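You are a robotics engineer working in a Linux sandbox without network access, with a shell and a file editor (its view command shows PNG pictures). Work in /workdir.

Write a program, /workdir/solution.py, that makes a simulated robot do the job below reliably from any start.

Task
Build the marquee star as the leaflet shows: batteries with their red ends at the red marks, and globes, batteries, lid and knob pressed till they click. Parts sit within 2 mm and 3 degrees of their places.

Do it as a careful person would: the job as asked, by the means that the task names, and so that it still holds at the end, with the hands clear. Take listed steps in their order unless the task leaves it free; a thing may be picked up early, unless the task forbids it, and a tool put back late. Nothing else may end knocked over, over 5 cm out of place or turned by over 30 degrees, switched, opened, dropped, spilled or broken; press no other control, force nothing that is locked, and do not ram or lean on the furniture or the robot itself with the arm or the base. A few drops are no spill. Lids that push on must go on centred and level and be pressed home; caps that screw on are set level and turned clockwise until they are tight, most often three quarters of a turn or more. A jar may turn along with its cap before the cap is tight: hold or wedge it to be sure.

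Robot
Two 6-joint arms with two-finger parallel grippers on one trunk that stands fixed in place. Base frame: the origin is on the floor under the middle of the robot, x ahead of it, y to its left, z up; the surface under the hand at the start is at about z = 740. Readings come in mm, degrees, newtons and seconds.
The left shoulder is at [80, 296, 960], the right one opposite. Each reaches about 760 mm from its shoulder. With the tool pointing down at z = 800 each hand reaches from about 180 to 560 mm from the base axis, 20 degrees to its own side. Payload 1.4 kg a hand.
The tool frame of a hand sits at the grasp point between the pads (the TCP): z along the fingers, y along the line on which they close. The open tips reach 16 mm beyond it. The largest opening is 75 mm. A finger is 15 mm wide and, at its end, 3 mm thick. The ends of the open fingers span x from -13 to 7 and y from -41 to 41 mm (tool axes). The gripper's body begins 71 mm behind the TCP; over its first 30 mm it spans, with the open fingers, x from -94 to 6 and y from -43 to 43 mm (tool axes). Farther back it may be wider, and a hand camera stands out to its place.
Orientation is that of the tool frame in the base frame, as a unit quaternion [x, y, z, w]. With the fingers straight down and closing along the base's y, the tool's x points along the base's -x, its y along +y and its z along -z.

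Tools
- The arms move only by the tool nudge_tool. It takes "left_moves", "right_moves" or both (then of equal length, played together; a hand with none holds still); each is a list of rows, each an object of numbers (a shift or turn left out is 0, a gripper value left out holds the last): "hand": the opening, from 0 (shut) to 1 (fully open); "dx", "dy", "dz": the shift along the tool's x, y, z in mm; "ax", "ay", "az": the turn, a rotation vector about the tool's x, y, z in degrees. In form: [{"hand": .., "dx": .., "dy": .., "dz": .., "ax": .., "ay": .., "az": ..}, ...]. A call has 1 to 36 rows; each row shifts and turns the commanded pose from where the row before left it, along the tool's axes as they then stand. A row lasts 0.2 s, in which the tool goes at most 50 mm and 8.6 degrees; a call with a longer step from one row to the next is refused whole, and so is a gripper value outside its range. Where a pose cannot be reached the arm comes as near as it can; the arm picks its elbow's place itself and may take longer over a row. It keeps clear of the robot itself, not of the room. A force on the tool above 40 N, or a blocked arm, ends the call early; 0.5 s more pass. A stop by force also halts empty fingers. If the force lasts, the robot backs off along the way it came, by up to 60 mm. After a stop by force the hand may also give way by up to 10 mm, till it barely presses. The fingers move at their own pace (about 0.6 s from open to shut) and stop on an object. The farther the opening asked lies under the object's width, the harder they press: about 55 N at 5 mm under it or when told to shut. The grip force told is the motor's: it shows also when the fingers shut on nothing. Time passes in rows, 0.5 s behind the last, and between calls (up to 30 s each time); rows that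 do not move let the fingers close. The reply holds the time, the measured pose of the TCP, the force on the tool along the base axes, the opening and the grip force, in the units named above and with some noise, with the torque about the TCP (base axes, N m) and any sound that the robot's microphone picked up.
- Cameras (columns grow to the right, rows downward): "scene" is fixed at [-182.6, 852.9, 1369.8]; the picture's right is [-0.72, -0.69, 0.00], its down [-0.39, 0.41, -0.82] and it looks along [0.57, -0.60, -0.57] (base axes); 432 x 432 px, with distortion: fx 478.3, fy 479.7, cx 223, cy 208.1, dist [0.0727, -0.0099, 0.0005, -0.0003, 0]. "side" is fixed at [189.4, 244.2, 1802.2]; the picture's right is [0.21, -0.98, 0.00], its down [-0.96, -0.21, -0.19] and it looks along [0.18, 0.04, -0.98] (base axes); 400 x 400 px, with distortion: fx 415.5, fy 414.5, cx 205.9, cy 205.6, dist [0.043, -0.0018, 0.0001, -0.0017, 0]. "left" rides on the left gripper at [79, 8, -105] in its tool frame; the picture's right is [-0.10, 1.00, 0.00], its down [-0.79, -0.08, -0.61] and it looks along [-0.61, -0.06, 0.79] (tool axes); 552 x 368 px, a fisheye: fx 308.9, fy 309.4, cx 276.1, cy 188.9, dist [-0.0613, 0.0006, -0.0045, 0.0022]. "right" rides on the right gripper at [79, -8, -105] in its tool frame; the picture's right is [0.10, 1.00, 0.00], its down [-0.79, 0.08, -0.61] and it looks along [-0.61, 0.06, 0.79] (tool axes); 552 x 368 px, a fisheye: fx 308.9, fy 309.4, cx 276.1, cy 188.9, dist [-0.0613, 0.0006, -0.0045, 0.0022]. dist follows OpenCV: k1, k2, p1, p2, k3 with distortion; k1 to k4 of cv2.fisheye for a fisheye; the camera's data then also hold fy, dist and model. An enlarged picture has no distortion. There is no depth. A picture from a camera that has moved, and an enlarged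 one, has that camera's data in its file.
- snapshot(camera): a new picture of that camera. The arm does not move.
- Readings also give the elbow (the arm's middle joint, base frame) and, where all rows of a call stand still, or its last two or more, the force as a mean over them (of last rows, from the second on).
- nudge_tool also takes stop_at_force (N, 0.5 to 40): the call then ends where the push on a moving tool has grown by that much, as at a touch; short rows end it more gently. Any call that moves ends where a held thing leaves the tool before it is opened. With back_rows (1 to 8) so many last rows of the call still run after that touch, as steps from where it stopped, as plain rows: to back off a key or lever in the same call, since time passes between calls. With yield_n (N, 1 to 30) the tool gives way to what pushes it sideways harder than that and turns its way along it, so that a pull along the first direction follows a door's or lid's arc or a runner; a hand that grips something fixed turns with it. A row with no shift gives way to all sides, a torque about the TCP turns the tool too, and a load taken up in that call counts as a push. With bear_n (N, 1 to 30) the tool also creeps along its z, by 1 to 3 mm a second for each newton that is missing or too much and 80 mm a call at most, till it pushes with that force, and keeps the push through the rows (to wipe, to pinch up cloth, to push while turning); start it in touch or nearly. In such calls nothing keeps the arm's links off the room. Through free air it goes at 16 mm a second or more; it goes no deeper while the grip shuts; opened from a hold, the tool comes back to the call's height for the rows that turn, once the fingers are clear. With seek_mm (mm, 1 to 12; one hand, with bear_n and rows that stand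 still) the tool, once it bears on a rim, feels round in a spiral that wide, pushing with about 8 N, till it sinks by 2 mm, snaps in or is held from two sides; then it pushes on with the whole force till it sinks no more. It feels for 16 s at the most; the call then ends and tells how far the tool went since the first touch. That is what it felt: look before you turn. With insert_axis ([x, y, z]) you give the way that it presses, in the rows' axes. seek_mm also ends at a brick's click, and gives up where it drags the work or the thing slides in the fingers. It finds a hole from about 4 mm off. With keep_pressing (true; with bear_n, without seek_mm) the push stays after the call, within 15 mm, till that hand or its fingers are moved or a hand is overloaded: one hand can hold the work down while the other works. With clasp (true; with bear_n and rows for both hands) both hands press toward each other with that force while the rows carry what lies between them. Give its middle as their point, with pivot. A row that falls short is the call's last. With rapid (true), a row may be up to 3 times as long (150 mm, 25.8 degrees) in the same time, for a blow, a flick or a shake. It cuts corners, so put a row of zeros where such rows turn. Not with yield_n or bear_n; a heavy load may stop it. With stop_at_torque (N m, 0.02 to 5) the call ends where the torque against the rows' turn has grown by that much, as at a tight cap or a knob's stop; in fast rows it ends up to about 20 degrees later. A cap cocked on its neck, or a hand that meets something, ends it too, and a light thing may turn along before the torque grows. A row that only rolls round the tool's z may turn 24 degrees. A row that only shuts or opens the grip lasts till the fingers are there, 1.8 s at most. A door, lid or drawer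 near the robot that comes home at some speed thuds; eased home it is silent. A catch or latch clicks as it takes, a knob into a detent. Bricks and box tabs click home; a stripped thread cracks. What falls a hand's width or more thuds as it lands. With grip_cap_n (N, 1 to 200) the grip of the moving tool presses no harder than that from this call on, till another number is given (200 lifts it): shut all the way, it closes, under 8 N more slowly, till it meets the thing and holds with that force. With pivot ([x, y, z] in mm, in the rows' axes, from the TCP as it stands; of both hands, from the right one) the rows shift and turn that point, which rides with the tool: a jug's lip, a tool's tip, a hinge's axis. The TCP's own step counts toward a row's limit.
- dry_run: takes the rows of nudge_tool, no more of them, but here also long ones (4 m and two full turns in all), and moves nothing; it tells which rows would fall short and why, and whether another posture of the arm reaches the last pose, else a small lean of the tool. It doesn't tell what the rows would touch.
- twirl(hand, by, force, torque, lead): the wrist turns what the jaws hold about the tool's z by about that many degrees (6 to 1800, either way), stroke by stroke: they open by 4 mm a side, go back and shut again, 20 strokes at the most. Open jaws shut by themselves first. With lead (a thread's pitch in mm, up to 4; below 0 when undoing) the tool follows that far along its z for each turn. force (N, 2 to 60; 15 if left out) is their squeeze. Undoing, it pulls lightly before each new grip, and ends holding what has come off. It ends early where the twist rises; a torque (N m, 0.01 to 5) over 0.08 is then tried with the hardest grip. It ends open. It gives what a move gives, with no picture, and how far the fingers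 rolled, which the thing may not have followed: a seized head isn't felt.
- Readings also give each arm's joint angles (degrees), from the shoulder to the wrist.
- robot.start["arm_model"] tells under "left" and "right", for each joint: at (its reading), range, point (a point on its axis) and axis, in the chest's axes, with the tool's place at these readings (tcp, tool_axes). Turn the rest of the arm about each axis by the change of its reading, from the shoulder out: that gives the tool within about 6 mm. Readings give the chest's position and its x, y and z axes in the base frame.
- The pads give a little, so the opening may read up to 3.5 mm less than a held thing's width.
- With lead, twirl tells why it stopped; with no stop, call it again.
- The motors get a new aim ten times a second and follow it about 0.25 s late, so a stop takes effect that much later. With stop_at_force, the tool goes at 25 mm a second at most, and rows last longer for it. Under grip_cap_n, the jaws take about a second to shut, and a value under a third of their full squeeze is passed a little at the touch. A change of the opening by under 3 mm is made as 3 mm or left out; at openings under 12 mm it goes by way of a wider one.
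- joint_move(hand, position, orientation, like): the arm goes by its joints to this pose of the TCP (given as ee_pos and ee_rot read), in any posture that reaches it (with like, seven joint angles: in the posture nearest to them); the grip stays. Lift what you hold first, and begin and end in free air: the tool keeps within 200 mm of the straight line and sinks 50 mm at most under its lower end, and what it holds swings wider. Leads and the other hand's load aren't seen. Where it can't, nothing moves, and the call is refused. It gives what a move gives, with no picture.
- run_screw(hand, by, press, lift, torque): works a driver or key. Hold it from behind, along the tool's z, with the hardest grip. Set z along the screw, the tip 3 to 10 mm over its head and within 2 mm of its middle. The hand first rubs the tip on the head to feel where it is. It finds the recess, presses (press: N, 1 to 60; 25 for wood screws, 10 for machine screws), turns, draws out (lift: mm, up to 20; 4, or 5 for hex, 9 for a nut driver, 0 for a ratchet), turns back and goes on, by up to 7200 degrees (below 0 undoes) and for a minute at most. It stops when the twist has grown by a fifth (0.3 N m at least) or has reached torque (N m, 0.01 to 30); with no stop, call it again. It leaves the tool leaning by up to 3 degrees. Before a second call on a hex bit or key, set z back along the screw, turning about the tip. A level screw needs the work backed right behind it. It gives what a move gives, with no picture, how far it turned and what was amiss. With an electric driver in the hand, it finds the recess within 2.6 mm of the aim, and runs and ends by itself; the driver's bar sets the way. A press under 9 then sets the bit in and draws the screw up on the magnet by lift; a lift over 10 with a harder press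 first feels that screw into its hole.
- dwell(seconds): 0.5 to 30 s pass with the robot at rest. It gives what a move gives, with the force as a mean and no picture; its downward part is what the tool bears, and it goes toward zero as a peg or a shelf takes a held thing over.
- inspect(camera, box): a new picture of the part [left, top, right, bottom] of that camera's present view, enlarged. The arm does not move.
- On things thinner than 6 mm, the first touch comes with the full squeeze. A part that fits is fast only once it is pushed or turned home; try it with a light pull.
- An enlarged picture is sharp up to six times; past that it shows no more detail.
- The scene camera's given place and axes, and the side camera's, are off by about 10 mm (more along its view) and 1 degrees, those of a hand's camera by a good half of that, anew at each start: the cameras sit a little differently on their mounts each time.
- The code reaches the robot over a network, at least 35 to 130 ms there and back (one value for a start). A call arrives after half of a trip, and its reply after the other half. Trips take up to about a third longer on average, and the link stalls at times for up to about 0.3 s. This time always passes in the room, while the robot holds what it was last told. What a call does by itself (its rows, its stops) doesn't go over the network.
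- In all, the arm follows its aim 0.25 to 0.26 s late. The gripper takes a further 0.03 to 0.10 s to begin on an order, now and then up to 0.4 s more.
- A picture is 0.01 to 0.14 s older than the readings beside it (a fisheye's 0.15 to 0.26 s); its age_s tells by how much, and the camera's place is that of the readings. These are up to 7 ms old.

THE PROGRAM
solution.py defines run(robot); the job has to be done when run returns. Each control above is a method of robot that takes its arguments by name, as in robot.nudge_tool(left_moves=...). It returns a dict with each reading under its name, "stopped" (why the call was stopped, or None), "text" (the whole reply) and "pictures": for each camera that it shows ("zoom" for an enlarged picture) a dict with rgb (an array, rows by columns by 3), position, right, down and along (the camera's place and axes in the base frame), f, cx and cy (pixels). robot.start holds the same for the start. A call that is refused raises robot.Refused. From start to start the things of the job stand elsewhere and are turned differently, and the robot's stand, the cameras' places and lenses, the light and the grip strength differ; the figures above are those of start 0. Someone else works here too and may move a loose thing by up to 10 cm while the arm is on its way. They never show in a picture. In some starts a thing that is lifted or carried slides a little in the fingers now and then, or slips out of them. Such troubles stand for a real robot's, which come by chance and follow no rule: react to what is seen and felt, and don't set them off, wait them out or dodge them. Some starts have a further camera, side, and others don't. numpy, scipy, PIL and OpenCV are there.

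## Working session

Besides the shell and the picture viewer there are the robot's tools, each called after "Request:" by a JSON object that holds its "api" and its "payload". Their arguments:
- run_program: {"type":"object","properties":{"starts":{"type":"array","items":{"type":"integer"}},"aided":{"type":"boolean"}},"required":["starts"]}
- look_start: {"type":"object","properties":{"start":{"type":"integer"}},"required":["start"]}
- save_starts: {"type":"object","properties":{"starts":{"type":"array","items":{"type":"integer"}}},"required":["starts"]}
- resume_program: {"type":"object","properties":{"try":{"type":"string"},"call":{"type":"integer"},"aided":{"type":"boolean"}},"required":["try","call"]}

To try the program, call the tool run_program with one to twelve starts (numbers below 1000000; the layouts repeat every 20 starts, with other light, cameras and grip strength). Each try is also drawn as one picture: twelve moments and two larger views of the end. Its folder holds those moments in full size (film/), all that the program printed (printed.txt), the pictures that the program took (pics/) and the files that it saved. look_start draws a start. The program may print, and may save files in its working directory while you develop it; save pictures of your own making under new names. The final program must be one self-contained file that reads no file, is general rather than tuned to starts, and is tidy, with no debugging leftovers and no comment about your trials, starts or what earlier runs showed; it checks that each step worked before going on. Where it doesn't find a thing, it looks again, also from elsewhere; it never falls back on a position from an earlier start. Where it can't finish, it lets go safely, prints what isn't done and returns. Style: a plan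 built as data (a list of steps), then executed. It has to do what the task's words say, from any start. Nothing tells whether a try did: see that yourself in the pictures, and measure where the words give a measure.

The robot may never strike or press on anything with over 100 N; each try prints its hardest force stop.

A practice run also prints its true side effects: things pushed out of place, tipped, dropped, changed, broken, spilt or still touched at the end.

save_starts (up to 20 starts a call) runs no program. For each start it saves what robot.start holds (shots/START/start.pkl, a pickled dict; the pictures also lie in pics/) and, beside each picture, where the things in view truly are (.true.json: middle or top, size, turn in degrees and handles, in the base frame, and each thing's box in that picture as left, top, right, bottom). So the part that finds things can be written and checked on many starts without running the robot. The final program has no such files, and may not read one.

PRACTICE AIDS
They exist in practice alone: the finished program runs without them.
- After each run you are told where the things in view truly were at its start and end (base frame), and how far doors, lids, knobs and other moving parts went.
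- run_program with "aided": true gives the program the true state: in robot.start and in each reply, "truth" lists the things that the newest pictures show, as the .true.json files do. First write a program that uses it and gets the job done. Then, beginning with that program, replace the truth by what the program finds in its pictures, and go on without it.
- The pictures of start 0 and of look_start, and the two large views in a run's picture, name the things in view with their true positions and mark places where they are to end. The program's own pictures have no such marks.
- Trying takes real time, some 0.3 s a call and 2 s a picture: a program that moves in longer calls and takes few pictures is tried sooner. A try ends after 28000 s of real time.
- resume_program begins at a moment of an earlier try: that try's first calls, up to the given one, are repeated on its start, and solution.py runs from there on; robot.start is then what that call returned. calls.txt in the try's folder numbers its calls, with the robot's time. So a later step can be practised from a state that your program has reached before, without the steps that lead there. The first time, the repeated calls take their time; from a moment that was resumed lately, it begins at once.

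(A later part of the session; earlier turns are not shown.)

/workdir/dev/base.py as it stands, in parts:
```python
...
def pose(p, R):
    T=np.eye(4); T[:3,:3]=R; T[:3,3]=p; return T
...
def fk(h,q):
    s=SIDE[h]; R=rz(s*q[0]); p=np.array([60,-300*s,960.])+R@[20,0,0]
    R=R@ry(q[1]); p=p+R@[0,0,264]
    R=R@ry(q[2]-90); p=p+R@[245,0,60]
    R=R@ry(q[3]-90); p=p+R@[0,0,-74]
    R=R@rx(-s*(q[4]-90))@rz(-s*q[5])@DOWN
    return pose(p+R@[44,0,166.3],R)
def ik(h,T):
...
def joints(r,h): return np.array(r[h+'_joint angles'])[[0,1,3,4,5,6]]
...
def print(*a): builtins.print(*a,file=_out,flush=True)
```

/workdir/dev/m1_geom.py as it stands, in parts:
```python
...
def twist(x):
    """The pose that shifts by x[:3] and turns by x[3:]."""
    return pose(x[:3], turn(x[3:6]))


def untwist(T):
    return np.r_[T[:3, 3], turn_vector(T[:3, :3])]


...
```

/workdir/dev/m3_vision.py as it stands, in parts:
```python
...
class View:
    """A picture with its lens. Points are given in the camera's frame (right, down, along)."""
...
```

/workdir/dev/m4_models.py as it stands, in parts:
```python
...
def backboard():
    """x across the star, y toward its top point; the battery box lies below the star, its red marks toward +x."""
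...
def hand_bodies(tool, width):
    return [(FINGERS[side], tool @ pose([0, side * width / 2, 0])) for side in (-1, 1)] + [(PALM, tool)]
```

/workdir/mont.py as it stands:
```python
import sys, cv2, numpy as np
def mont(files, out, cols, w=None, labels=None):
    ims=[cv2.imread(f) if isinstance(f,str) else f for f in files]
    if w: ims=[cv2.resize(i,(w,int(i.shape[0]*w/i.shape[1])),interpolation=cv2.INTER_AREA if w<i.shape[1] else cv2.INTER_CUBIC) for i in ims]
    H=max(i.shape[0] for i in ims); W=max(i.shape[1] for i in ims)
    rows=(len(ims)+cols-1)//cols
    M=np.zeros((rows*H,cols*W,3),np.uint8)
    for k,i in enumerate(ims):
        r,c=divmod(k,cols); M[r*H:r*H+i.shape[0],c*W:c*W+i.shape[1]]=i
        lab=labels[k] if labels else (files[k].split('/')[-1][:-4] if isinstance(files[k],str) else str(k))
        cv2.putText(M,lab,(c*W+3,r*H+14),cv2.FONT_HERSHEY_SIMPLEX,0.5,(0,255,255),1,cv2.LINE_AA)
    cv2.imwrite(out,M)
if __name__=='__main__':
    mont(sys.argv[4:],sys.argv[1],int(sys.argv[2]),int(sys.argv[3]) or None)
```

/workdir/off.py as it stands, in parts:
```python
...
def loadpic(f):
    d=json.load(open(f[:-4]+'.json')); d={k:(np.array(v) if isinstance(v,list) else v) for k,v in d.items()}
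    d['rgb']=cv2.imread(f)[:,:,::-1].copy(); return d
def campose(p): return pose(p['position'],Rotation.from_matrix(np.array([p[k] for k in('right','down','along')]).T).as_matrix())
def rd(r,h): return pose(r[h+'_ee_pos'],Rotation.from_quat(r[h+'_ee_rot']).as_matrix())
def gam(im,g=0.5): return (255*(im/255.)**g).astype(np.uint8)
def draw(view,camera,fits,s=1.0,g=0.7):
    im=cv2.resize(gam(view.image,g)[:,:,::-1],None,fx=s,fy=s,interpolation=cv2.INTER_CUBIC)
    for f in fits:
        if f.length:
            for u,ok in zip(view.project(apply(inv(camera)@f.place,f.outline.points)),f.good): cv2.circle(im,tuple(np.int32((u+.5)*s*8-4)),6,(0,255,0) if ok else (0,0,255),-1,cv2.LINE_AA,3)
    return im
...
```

View /workdir/v/a.png

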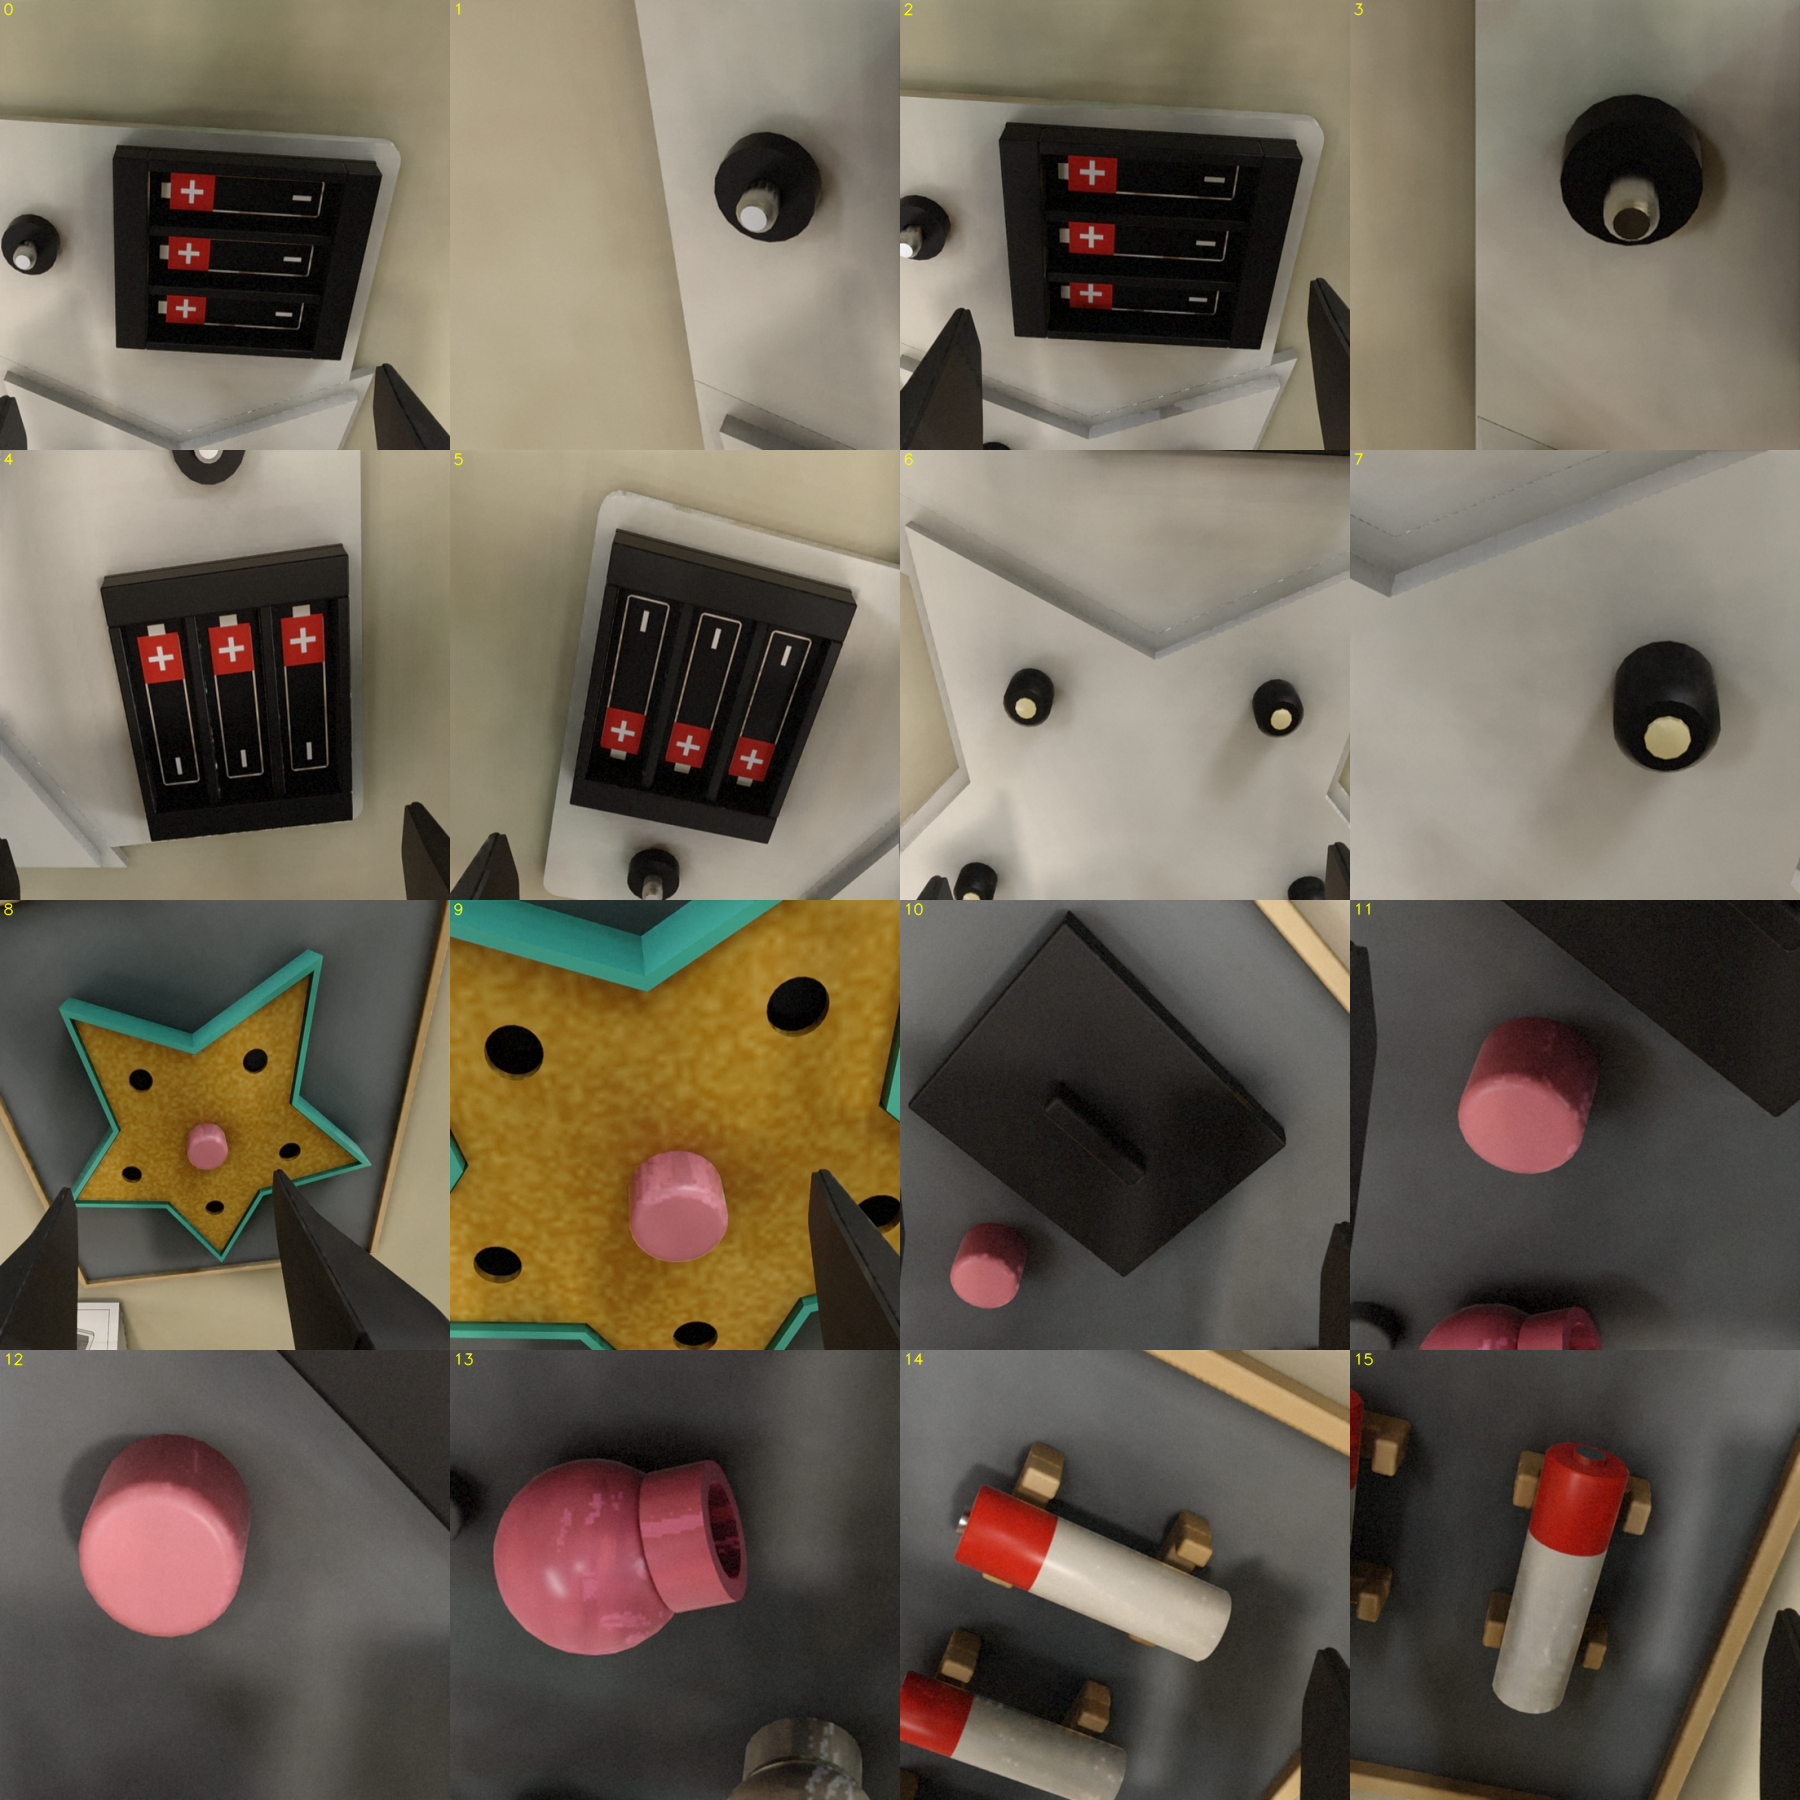

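```bash
cd /workdir; cat > t.py <<'E'
import pickle,numpy as np
exec(open('dev/base.py').read().split('import builtins')[0])
def jac(h,q):
    T=fk(h,q); J=[]
    for e in np.eye(6)*0.01:
        U=fk(h,q+e); J.append(np.r_[(U[:3,3]-T[:3,3])/1000,Rot.from_matrix(U[:3,:3]@T[:3,:3].T).as_rotvec()]/np.radians(0.01))
    return np.array(J).T
for d in ['007_start0','007_start3','008_start0','008_start3']:
    log,st=pickle.load(open(f'runs/{d}/log.pkl','rb'))
    X=[];Y=[];h='left'
    for name,kw,r,cmd in log:
        if name=='nudge_tool' and 'left_moves' in kw:
            if 'stop_at_force' in kw or 'bear_n' in kw: break
            q=joints(r,h); qc=ik(h,cmd[h]); F=r.get('left_mean force',r['left_wrist_force'])
            X.append(qc-q); Y.append(jac(h,q).T@np.r_[F,r['left_wrist_torque']])
    X=np.array(X)[6:];Y=np.array(Y)[6:]
    print(d,len(X))
    dX=np.diff(X,axis=0); dY=np.diff(Y,axis=0)
    for j in range(6):
        k=(dX[:,j]@dY[:,j])/(dX[:,j]@dX[:,j]); print('  j',j,'K %.3f Nm/deg'%k,'corr %.2f'%np.corrcoef(dX[:,j],dY[:,j])[0,1],'sd lag %.2f'%X[:,j].std(),'tau mean %.2f sd %.2f'%(Y[:,j].mean(),Y[:,j].std()),'lag mean %.2f'%X[:,j].mean(), 'res %.3f'%((dY[:,j]-k*dX[:,j]).std()/1.41))
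log,st=pickle.load(open(f'runs/007_start0/log.pkl','rb'))
on=False
for name,kw,r,cmd in log:
    if 'stop_at_force' in kw: on=True
    if on and name=='nudge_tool':
        q=joints(r,'left'); F=r.get('left_mean force',r['left_wrist_force'])
        print(kw['left_moves'][0],r['left_ee_pos'],np.array(F),q,jac('left',q).T@np.r_[F,r['left_wrist_torque']])
print(r['text'])
E
python3 t.py
```

```text
007_start0 165
  j 0 K 0.008 Nm/deg corr 0.00 sd lag 0.11 tau mean -0.02 sd 0.15 lag mean -0.02 res 0.136
  j 1 K -0.105 Nm/deg corr -0.05 sd lag 0.27 tau mean 0.05 sd 0.19 lag mean -0.05 res 0.171
  j 2 K -0.796 Nm/deg corr -0.23 sd lag 0.25 tau mean 0.08 sd 0.31 lag mean -0.26 res 0.294
  j 3 K -0.364 Nm/deg corr -0.22 sd lag 0.21 tau mean 0.04 sd 0.18 lag mean 0.13 res 0.174
  j 4 K -0.004 Nm/deg corr -0.00 sd lag 0.14 tau mean 0.01 sd 0.08 lag mean -0.08 res 0.079
  j 5 K 0.006 Nm/deg corr 0.01 sd lag 0.15 tau mean -0.00 sd 0.03 lag mean -0.02 res 0.030
007_start3 165
  j 0 K -0.011 Nm/deg corr -0.00 sd lag 0.14 tau mean 0.00 sd 0.19 lag mean -0.00 res 0.196
  j 1 K -0.412 Nm/deg corr -0.17 sd lag 0.30 tau mean 0.04 sd 0.25 lag mean 0.06 res 0.212
  j 2 K -0.393 Nm/deg corr -0.13 sd lag 0.19 tau mean 0.12 sd 0.43 lag mean -0.06 res 0.344
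  j 3 K -0.371 Nm/deg corr -0.24 sd lag 0.24 tau mean 0.09 sd 0.29 lag mean -0.06 res 0.214
  j 4 K -0.098 Nm/deg corr -0.08 sd lag 0.23 tau mean -0.00 sd 0.09 lag mean 0.14 res 0.090
  j 5 K -0.069 Nm/deg corr -0.12 sd lag 0.15 tau mean -0.00 sd 0.03 lag mean 0.01 res 0.032
008_start0 49
  j 0 K 0.249 Nm/deg corr 0.15 sd lag 0.16 tau mean -0.08 sd 0.15 lag mean 0.38 res 0.157
  j 1 K -0.055 Nm/deg corr -0.06 sd lag 0.25 tau mean -0.20 sd 0.21 lag mean 0.54 res 0.164
  j 2 K -0.117 Nm/deg corr -0.09 sd lag 0.40 tau mean -0.10 sd 0.31 lag mean -0.06 res 0.293
  j 3 K -0.167 Nm/deg corr -0.19 sd lag 0.28 tau mean 0.03 sd 0.20 lag mean -0.06 res 0.177
  j 4 K -0.083 Nm/deg corr -0.13 sd lag 0.22 tau mean 0.04 sd 0.07 lag mean 0.22 res 0.078
  j 5 K 0.093 Nm/deg corr 0.40 sd lag 0.21 tau mean -0.02 sd 0.03 lag mean 0.47 res 0.032
008_start3 49
  j 0 K -0.260 Nm/deg corr -0.12 sd lag 0.15 tau mean -0.05 sd 0.20 lag mean 0.19 res 0.191
  j 1 K -0.425 Nm/deg corr -0.36 sd lag 0.34 tau mean -0.17 sd 0.26 lag mean 0.70 res 0.190
  j 2 K -0.199 Nm/deg corr -0.16 sd lag 0.51 tau mean -0.01 sd 0.34 lag mean -0.55 res 0.315
  j 3 K -0.098 Nm/deg corr -0.10 sd lag 0.30 tau mean 0.09 sd 0.23 lag mean 0.29 res 0.213
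  j 4 K -0.020 Nm/deg corr -0.04 sd lag 0.22 tau mean 0.01 sd 0.08 lag mean 0.29 res 0.075
  j 5 K -0.026 Nm/deg corr -0.09 sd lag 0.16 tau mean -0.02 sd 0.03 lag mean 0.23 res 0.032
{'dz': 4} [403.0, 439.9, 766.5] [-1.3  0.2  0.5] [-19.9  44.3  93.8  42.1  89.9 -20. ] [-0.21  0.09  0.4   0.34  0.13 -0.05]
{'dz': 1.5} [404.1, 440.7, 766.3] [-1.21 -0.83  0.34] [-19.9  44.3  93.8  41.8  89.9 -20. ] [ 0.1   0.16  0.49  0.36 -0.09  0.06]
{'dz': 1.5} [405.2, 440.8, 765.9] [-0.11 -0.2   0.64] [-19.9  44.3  93.8  41.6  89.9 -20. ] [ 0.06 -0.16 -0.01  0.1  -0.01 -0.  ]
{'dz': 1.5} [405.6, 441.0, 765.7] [-0.32 -0.46  0.73] [-19.9  44.3  93.9  41.4  89.9 -20. ] [ 0.1  -0.15  0.07  0.16 -0.04  0.03]
{'dz': 1.5} [405.8, 440.8, 765.3] [ 0.38 -0.15  1.3 ] [-19.9  44.3  93.9  41.3  89.9 -20. ] [ 0.13 -0.47 -0.29  0.03 -0.02 -0.01]
{'dz': 1.5} [405.5, 440.4, 764.3] [-0.22 -0.34  1.04] [-19.9  44.3  94.2  40.8  89.9 -19.9] [ 0.1  -0.3  -0.04  0.13  0.01  0.  ]
{'dz': 1.5} [405.1, 440.6, 763.2] [-1.52 -0.89  1.72] [-19.9  44.5  94.2  40.8  89.8 -19.9] [ 0.1  -0.2   0.44  0.55 -0.03  0.03]
{'dz': 1.5} [405.5, 440.8, 762.6] [-0.47 -0.72  1.72] [-20.   44.6  94.2  40.7  89.8 -19.9] [ 0.18 -0.42  0.03  0.29 -0.06  0.03]
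{'dz': 1.5} [405.4, 440.4, 760.7] [-0.75 -0.9   2.22] [-20.   44.8  94.2  40.5  89.7 -19.9] [ 0.21 -0.56  0.04  0.35 -0.07  0.04]
{'dz': -4} [405.7, 439.7, 760.9] [0.34 0.14 0.7 ] [-19.9  44.8  94.2  40.5  89.7 -19.9] [-0.   -0.33 -0.27 -0.07 -0.01 -0.01]
{'dz': -4} [405.2, 439.7, 761.4] [ 0.06  0.32 -0.22] [-19.9  44.7  94.2  40.6  89.7 -19.9] [-0.09  0.03 -0.04 -0.06 -0.01 -0.02]
{'dz': -4} [402.4, 439.0, 761.8] [ 1.41  0.25 -1.26] [-19.9  44.7  94.2  41.3  89.7 -19.9] [ 0.11  0.14 -0.36 -0.41 -0.09 -0.01]
{'dz': -4} [402.0, 438.4, 764.5] [ 0.35  0.25 -1.29] [-19.8  44.4  94.2  41.8  89.7 -19.9] [-0.02  0.35  0.03 -0.17 -0.01 -0.03]
{'dz': -4} [400.4, 437.3, 768.2] [-0.44 -0.21 -1.82] [-19.8  44.   94.1  42.8  89.6 -19.9] [ 0.03  0.67  0.43 -0.02 -0.04 -0.01]
{'dz': -4} [400.7, 438.1, 771.5] [-0.01  0.01 -1.13] [-19.9  43.8  93.5  43.7  89.7 -19.9] [-0.01  0.36  0.15 -0.09 -0.01  0.01]
{'dz': -4} [401.2, 438.1, 776.1] [ 0.25  0.04 -1.2 ] [-19.8  43.2  93.3  44.3  89.7 -19.9] [-0.01  0.34  0.07 -0.15 -0.05  0.03]
{'dz': -4} [401.3, 438.2, 780.6] [ 0.29  0.07 -1.4 ] [-19.9  42.8  93.   45.2  89.7 -19.9] [ 0.01  0.44  0.13 -0.13 -0.04  0.01]
{'dx': 0} [408.7, 439.7, 754.4] [-1.63 -1.13 10.4 ] [-19.8  46.1  93.5  39.9  89.4 -19.7] [ 0.18 -3.29 -0.97  0.88  0.    0.04]
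{'dz': 1.5} [408.8, 439.5, 754.3] [-2.84 -1.82 16.1 ] [-19.8  46.2  93.3  40.1  89.4 -19.7] [ 0.25 -4.99 -1.32  1.49  0.03  0.08]
{'dz': 1.5} [408.7, 439.8, 754.2] [-1.94 -1.83 17.33] [-19.8  46.2  93.3  40.1  89.5 -19.7] [ 0.35 -5.6  -1.85  1.34  0.03  0.11]
{'dz': 1.5} [408.8, 439.7, 754.1] [-2.78 -1.8  18.33] [-19.8  46.4  93.1  40.2  89.5 -19.7] [ 0.23 -5.78 -1.69  1.59  0.09  0.09]
{'dz': 1.5} [408.8, 439.7, 754.0] [-2.56 -1.9  18.9 ] [-19.8  46.4  93.1  40.2  89.5 -19.7] [ 0.32 -6.02 -1.85  1.57  0.06  0.08]
{'dz': 1.5} [408.8, 439.7, 753.9] [-2.92 -1.84 19.44] [-19.8  46.4  93.1  40.3  89.5 -19.7] [ 0.22 -6.13 -1.8   1.68  0.09  0.1 ]
{'dz': 1.5} [408.8, 439.7, 753.9] [-3.3  -1.81 19.11] [-19.8  46.4  93.1  40.3  89.5 -19.7] [ 0.18 -5.95 -1.62  1.74  0.1   0.08]
{'dz': 1.5} [408.6, 440.3, 754.0] [-2.79 -2.07 20.66] [-19.8  46.5  93.1  40.3  89.6 -19.7] [ 0.32 -6.56 -2.    1.73  0.05  0.11]
{'dz': 1.5} [408.7, 440.2, 753.9] [-2.84 -2.18 21.69] [-19.8  46.6  92.8  40.5  89.6 -19.7] [ 0.36 -6.98 -2.2   1.75  0.08  0.1 ]
{'dz': -4} [408.7, 440.1, 754.1] [-1.2  -1.54 19.73] [-19.8  46.6  92.8  40.6  89.6 -19.7] [ 0.37 -6.6  -2.52  1.29  0.05  0.07]
{'dz': -4} [408.8, 440.0, 754.3] [-1.02 -1.03 18.61] [-19.8  46.6  92.8  40.6  89.6 -19.7] [ 0.22 -6.25 -2.45  1.18  0.11  0.05]
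{'dz': -4} [408.8, 439.5, 754.5] [ 1.27 -0.08 15.96] [-19.7  46.5  92.8  40.6  89.6 -19.7] [ 0.18 -5.75 -2.91  0.54  0.09  0.04]
{'dz': -4} [408.8, 439.5, 754.7] [ 0.21 -0.58 14.94] [-19.7  46.5  92.8  40.6  89.6 -19.6] [ 0.24 -5.23 -2.36  0.7   0.06  0.02]
{'dz': -4} [408.7, 439.7, 755.0] [ 1.04 -0.22 12.58] [-19.8  46.5  92.8  40.7  89.6 -19.6] [ 0.17 -4.55 -2.3   0.41  0.04  0.06]
{'dz': -4} [408.6, 440.0, 755.2] [ 1.71  0.06 10.33] [-19.8  46.4  92.8  40.7  89.6 -19.6] [ 0.22 -3.88 -2.2   0.16  0.    0.  ]
{'dz': -4} [408.6, 439.7, 755.3] [2.22 0.18 9.6 ] [-19.7  46.2  93.2  40.3  89.6 -19.6] [ 0.26 -3.74 -2.31 -0.02 -0.   -0.01]
{'dz': -4} [408.7, 439.5, 755.6] [2.14 0.54 6.4 ] [-19.7  46.1  93.3  40.2  89.6 -19.6] [ 0.08 -2.68 -1.86 -0.23  0.04  0.01]
time_s: 232.6
left_ee_pos: [408.7, 439.5, 755.6]
left_ee_rot: [-0.001, 1.0, -0.002, 0.004]
left_wrist_force: [2.1, -0.3, 7.9]
left_mean force: [2.14, 0.54, 6.4]
left_wrist_torque: [-0.03, 0.04, 0.03]
left_width: 0.0
left_grip_force: 42.3
left_joint angles: [-19.7, 46.1, 0.0, 93.3, 40.2, 89.6, -19.6]
left_elbow: [258.0, 371.1, 1143.2]
right_ee_pos: [259.6, -381.5, 959.5]
right_ee_rot: [0.001, 1.0, -0.003, 0.001]
right_wrist_force: [0.1, 0.3, -0.6]
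right_mean force: [-0.03, 0.2, 0.13]
right_wrist_torque: [-0.02, 0.04, 0.0]
right_width: 74.9
right_grip_force: 0.1
right_joint angles: [-18.3, -3.3, 0.0, 112.5, 70.6, 90.4, -18.2]
right_elbow: [65.0, -301.9, 1224.0]
left joints allow a turn about the tool's z of: [100.0, -140.0]
chest position: [-0.1, -0.1, 960.0]
chest axes: [[1.0, 0.0, 0.0001], [0.0, 1.0, 0.0001], [-0.0001, -0.0001, 1.0]]
```

```bash
cd /workdir; cat > t.py <<'E'
import pickle,numpy as np
exec(open('dev/base.py').read().split('import builtins')[0])
def jac(h,q):
    T=fk(h,q); J=[]
    for e in np.eye(6)*0.01:
        U=fk(h,q+e); J.append(np.r_[(U[:3,3]-T[:3,3])/1000,Rot.from_matrix(U[:3,:3]@T[:3,:3].T).as_rotvec()]/np.radians(0.01))
    return np.array(J).T
for d in ['007_start0','007_start3']:
    log,st=pickle.load(open(f'runs/{d}/log.pkl','rb'))
    on=False; X=[];Y=[]
    for name,kw,r,cmd in log:
        if name!='nudge_tool': continue
        q=joints(r,'left'); F=r.get('left_mean force',r['left_wrist_force']); tau=jac('left',q).T@np.r_[F,r['left_wrist_torque']]
        if 'bear_n' in kw: on=True; T=fk('left',q)@pose([0,0,28],np.eye(3)); continue
        if on:
            T=T@pose([0,0,kw['left_moves'][0]['dz']],np.eye(3)); X.append(ik('left',T)-q); Y.append(tau)
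    X=np.array(X);Y=np.array(Y)
    for j in range(6):
        c=np.polyfit(X[:,j],Y[:,j],1); print(d,j,'range',np.ptp(X[:,j]).round(2),'K Nm/rad %.1f'%(-c[0]*57.3),'res %.2f'%(np.polyval(c,X[:,j])-Y[:,j]).std())
E
python3 t.py; python3 -c "
import pickle
d=pickle.load(open('cal1.pkl','rb')); print(type(d[1]), len(d[1])); 
x=d[1][0] if isinstance(d[1],list) else d[1][list(d[1])[0]]
print(str(x)[:1000])"
```

```text
007_start0 0 range 0.15 K Nm/rad -43.0 res 0.07
007_start0 1 range 4.03 K Nm/rad 49.2 res 0.38
007_start0 2 range 0.75 K Nm/rad 63.0 res 0.30
007_start0 3 range 5.05 K Nm/rad 25.0 res 0.28
007_start0 4 range 0.2 K Nm/rad -4.5 res 0.03
007_start0 5 range 0.15 K Nm/rad -31.1 res 0.02
007_start3 0 range 0.12 K Nm/rad -10.3 res 0.07
007_start3 1 range 4.1 K Nm/rad 43.7 res 0.32
007_start3 2 range 0.8 K Nm/rad 78.6 res 0.10
007_start3 3 range 4.2 K Nm/rad 27.8 res 0.29
007_start3 4 range 0.1 K Nm/rad -3.6 res 0.03
007_start3 5 range 0.02 K Nm/rad -114.9 res 0.03
<class 'list'> 136
{'file': 'runs/006_start3/pics/003_zoom.png', 'cam': 'left', 'last': {'stopped': None, 'text': "time_s: 3.1\nleft_ee_pos: [381.0, 29.3, 870.9]\nleft_ee_rot: [-0.048, 0.981, -0.187, 0.014]\nleft_wrist_force: [-2.2, 0.8, 0.5]\nleft_wrist_torque: [0.06, -0.04, 0.05]\nleft_width: 75.0\nleft_grip_force: 0.1\nleft_joint angles: [29.9, 31.5, 0.0, 92.4, 42.6, 73.0, 37.5]\nleft_elbow: [197.1, 221.0, 1185.0]\nright_ee_pos: [260.2, -379.3, 960.3]\nright_ee_rot: [0.001, 1.0, 0.003, -0.004]\nright_wrist_force: [1.2, -0.1, -0.3]\nright_wrist_torque: [0.03, 0.04, -0.02]\nright_width: 75.0\nright_grip_force: 0.1\nright_joint angles: [-18.1, -2.6, 0.0, 111.8, 71.4, 89.9, -18.0]\nright_elbow: [68.0, -302.1, 1224.0]\nleft joints allow a turn about the tool's z of: [160.0, -80.0]\nchest position: [0.1, -0.0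, 960.1]\nchest axes: [[1.0, 0.0, 0.0], [0.0, 1.0, 0.0], [0.0, 0.0, 1.0]]", 'time_s': 3.1, 'left_ee_pos': [381.0, 29.3, 870.9], 'left_ee_rot': [-0.048, 0.981, -0.187, 0.014], 'left_wrist_force': [-2.2, 
```

```bash
cd /workdir; cat > t.py <<'E'
exec(open('off.py').read())
g,L=pickle.load(open('cal1.pkl','rb'))
print({k:(type(v)) for k,v in L[0].items()})
B=backboard(); ims=[]; rng=np.random.default_rng(0)
for it in L[::9]:
    p=loadpic(it['file']); v=View(p); C=campose(p); 
    ref=it['T'] if 'T' in it else None
    print({k:np.shape(v) for k,v in it.items()}); break
E
python3 t.py
```

```text
{'file': <class 'str'>, 'cam': <class 'str'>, 'last': <class 'dict'>, 'cmd': <class 'dict'>, 'run': <class 'str'>, 'view': <class 'numpy.ndarray'>, 'fit': <class 'tuple'>, 'B': <class 'numpy.ndarray'>}Traceback (most recent call last):
    result = a.shape
             ^^^^^^^
AttributeError: 'tuple' object has no attribute 'shape'

During handling of the above exception, another exception occurred:

Traceback (most recent call last):
  File "/workdir/t.py", line 8, in <module>
    print({k:np.shape(v) for k,v in it.items()}); break
             ~~~~~~~~^^^
ValueError: setting an array element with a sequence. The requested array has an inhomogeneous shape after 1 dimensions. The detected shape was (3,) + inhomogeneous part.
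```

```bash
cd /workdir; cat > t.py <<'E'
exec(open('off.py').read())
g,L=pickle.load(open('cal1.pkl','rb'))
print(L[0]['fit'][0],L[0]['fit'][1:2],L[0]['B'],L[0]['view'])
B=backboard(); ims=[]; rng=np.random.default_rng(0)
for it in L[::7]:
    p=loadpic(it['file']); v=View(p); C=campose(p); h=it['cam']
    ref=C@it['fit'][0]@pose([0,0,-3])
    hb=hand_bodies(rd(it['last'],h),75); out=[]
    for k in range(3):
        t0=time.time(); G=ref@twist(rng.normal(size=6)*[4,4,4,1,1,2]*k/2)
        f=Fit(v,C,B,G,[20,20,20,5,5,5],hb,reach=4+5*k)
        out.append(f'{f.share:.2f} {untwist(inv(ref)@f.place)} {time.time()-t0:.2f}s')
    print(it['file'][5:],*out,sep=' | ')
    ims.append(draw(v,C,[f]))
mont(ims[:12],'v/a.png',4,450)
E
python3 t.py
```

```text
[[ -0.96  -0.04  -0.29  92.91]
 [ -0.21   0.79   0.58  23.86]
 [  0.21   0.61  -0.76 283.27]
 [  0.     0.     0.     1.  ]] (0.8835616438356164,) [[  0.     1.     0.   493.85]
 [ -1.     0.     0.    95.  ]
 [  0.     0.     1.   740.  ]
 [  0.     0.     0.     1.  ]] [[  0.01   0.76   0.65 297.4 ]
 [  0.93   0.23  -0.28  66.1 ]
 [ -0.37   0.61  -0.71 963.3 ]
 [  0.     0.     0.     1.  ]]
006_start3/pics/003_zoom.png | 0.90 [-0.01  0.   -0.   -0.1   0.37 -0.03] 0.05s | 0.91 [ 0.09  0.04 -0.23 -0.11  0.06 -0.06] 0.05s | 0.88 [-0.09  0.01  0.15 -0.05  0.55 -0.  ] 0.05s
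006_start3/pics/019_zoom.png | 0.84 [ 0.06  0.3  -0.14  0.03 -0.02 -0.  ] 0.06s | 0.84 [ 0.06  0.3  -0.14  0.03 -0.02 -0.  ] 0.07s | 0.85 [ 0.06  0.3  -0.14  0.03 -0.02 -0.  ] 0.08s
006_start3/pics/032_zoom.png | 0.91 [ 0.08  0.03 -0.03 -0.02  0.11 -0.01] 0.06s | 0.91 [ 0.08  0.03 -0.03 -0.01  0.11 -0.01] 0.07s | 0.91 [ 0.07  0.03 -0.03 -0.02  0.12 -0.  ] 0.07s
006_start3/pics/046_zoom.png | 0.82 [ 0.17  0.09 -0.08 -0.01  0.02  0.02] 0.06s | 0.81 [ 0.17  0.09 -0.08 -0.    0.01  0.01] 0.06s | 0.83 [ 0.17  0.09 -0.08 -0.    0.    0.01] 0.07s
006_start3/pics/063_zoom.png | 0.76 [ 0.09 -0.1   0.1   0.02 -0.02 -0.04] 0.06s | 0.77 [ 0.08 -0.09  0.09  0.01 -0.02 -0.04] 0.07s | 0.78 [ 0.11 -0.14  0.12  0.   -0.01 -0.02] 0.07s
006_start3/pics/077_zoom.png | 0.94 [-0.12  0.07 -0.18  0.   -0.05  0.01] 0.05s | 0.94 [-0.17  0.07 -0.21 -0.04 -0.04  0.04] 0.05s | 0.94 [-0.17  0.06 -0.21 -0.04 -0.05  0.05] 0.05s
006_start3/pics/090_zoom.png | 0.79 [-0.17  0.   -0.08 -0.01 -0.12  0.01] 0.06s | 0.79 [-0.18  0.01 -0.08 -0.02 -0.13  0.  ] 0.07s | 0.80 [-0.15  0.   -0.06 -0.01 -0.11  0.01] 0.07s
006_start19/pics/017_zoom.png | 0.94 [ 0.13  0.16 -0.1   0.04  0.02  0.02] 0.06s | 0.94 [ 0.14  0.16 -0.12  0.05  0.02  0.02] 0.06s | 0.94 [ 0.13  0.16 -0.11  0.05  0.02  0.02] 0.07s
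006_start19/pics/031_zoom.png | 0.95 [ 0.08  0.15 -0.1   0.03 -0.06 -0.01] 0.06s | 0.95 [ 0.08  0.14 -0.1   0.03 -0.06 -0.01] 0.06s | 0.95 [ 0.08  0.14 -0.11  0.02 -0.06 -0.01] 0.07s
006_start19/pics/044_zoom.png | 0.99 [ 0.02  0.04 -0.08 -0.02  0.01 -0.  ] 0.06s | 0.99 [ 0.02  0.04 -0.08 -0.02  0.01 -0.  ] 0.07s | 0.99 [ 0.02  0.04 -0.08 -0.02  0.01 -0.  ] 0.07s
006_start19/pics/061_zoom.png | 0.98 [-0.06  0.16 -0.03  0.07 -0.07 -0.02] 0.07s | 0.98 [-0.05  0.16 -0.03  0.07 -0.07 -0.02] 0.07s | 0.97 [-0.05  0.18 -0.02  0.09 -0.08 -0.02] 0.07s
006_start19/pics/075_zoom.png | 0.97 [-0.06  0.04 -0.03  0.   -0.12 -0.  ] 0.06s | 0.97 [-0.06  0.04 -0.03  0.   -0.12 -0.  ] 0.06s | 0.50 [-2.26  4.76 -3.4  -0.55  0.91  0.26] 0.06s
006_start19/pics/088_zoom.png | 0.96 [-0.01  0.07 -0.07 -0.01 -0.13 -0.02] 0.06s | 0.96 [-0.01  0.07 -0.07 -0.   -0.13 -0.03] 0.06s | 0.96 [-0.02  0.07 -0.07 -0.01 -0.13 -0.02] 0.07s
006_start11/pics/012_zoom.png | 0.99 [ 0.03 -0.04 -0.06  0.06 -0.08 -0.02] 0.05s | 0.99 [ 0.   -0.03  0.02  0.03  0.15 -0.01] 0.05s | 0.99 [ 0.05 -0.03 -0.12  0.06 -0.17 -0.03] 0.05s
006_start11/pics/025_zoom.png | 0.92 [-0.19  0.22 -0.15  0.02 -0.03 -0.  ] 0.07s | 0.92 [-0.19  0.22 -0.15  0.02 -0.03 -0.  ] 0.07s | 0.92 [-0.18  0.22 -0.15  0.02 -0.03 -0.  ] 0.08s
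006_start11/pics/039_left.png | 0.85 [ 0.11  0.04 -0.18 -0.01  0.23 -0.01] 0.07s | 0.85 [ 0.12  0.04 -0.18 -0.01  0.23 -0.01] 0.07s | 0.84 [ 0.16  0.07 -0.19  0.01  0.19 -0.01] 0.07s
006_start11/pics/056_zoom.png | 0.98 [-0.16  0.09 -0.2  -0.02 -0.1   0.02] 0.05s | 0.98 [-0.16  0.09 -0.2  -0.02 -0.11  0.02] 0.05s | 0.98 [-0.1   0.05 -0.26 -0.09 -0.19  0.02] 0.05s
006_start11/pics/070_right.png | 0.90 [-0.25 -0.06 -0.1   0.01 -0.04  0.02] 0.06s | 0.90 [-0.24 -0.06 -0.1   0.01 -0.04  0.02] 0.07s | 0.90 [-0.24 -0.06 -0.1   0.01 -0.04  0.02] 0.07s
006_start11/pics/084_zoom.png | 0.97 [ 0.06  0.1  -0.12  0.01  0.01  0.  ] 0.06s | 0.97 [ 0.06  0.1  -0.12  0.01  0.01  0.  ] 0.07s | 0.97 [ 0.06  0.09 -0.12  0.    0.01  0.  ] 0.07s
004_start0/pics/011_zoom.png | 0.97 [ 0.04  0.07  0.4   0.12 -0.29 -0.  ] 0.08s | 0.97 [ 0.04  0.07  0.37  0.11 -0.27 -0.  ] 0.14s | 0.97 [ 0.04  0.07  0.36  0.11 -0.26 -0.  ] 0.11s
```

```bash
cd /workdir; python3 - <<'E'
exec(open('off.py').read())
fs=[f for f in sorted(glob.glob('runs/005_start0/pics/*.png')) if '000_' not in f]
mont([gam(cv2.imread(f),0.5) for f in fs[2:]],'v/a.png',4,400)
print(open(fs[0][:-4]+'.json').read())
log,st=pickle.load(open('runs/005_start0/log.pkl','rb'))
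for n,kw,r,c in log:
    if n=='inspect': print(kw,list(r.keys()),r['text'][:300]); break
print(list(st.keys()))
E
```

```text
{"position": [228.9, 254.9, 1060.6], "right": [0.1005, 0.9949, -0.0073], "down": [0.7873, -0.075, 0.612], "along": [0.6084, -0.0673, -0.7908], "f": 573.0, "cx": 266.1, "cy": 250.1, "age_s": 0.187}
{'camera': 'left', 'box': [150, 100, 410, 300]} ['stopped', 'text', '1.85 times; it has an f, cx and cy of its own', 'pictures'] 1.85 times; it has an f, cx and cy of its own
['stopped', 'text', 'time_s', 'left_ee_pos', 'left_ee_rot', 'left_wrist_force', 'left_wrist_torque', 'left_width', 'left_grip_force', 'left_joint angles', 'left_elbow', 'right_ee_pos', 'right_ee_rot', 'right_wrist_force', 'right_wrist_torque', 'right_width', 'right_grip_force', 'right_joint angles', 'right_elbow', 'chest position', 'chest axes', 'arm_model']
```

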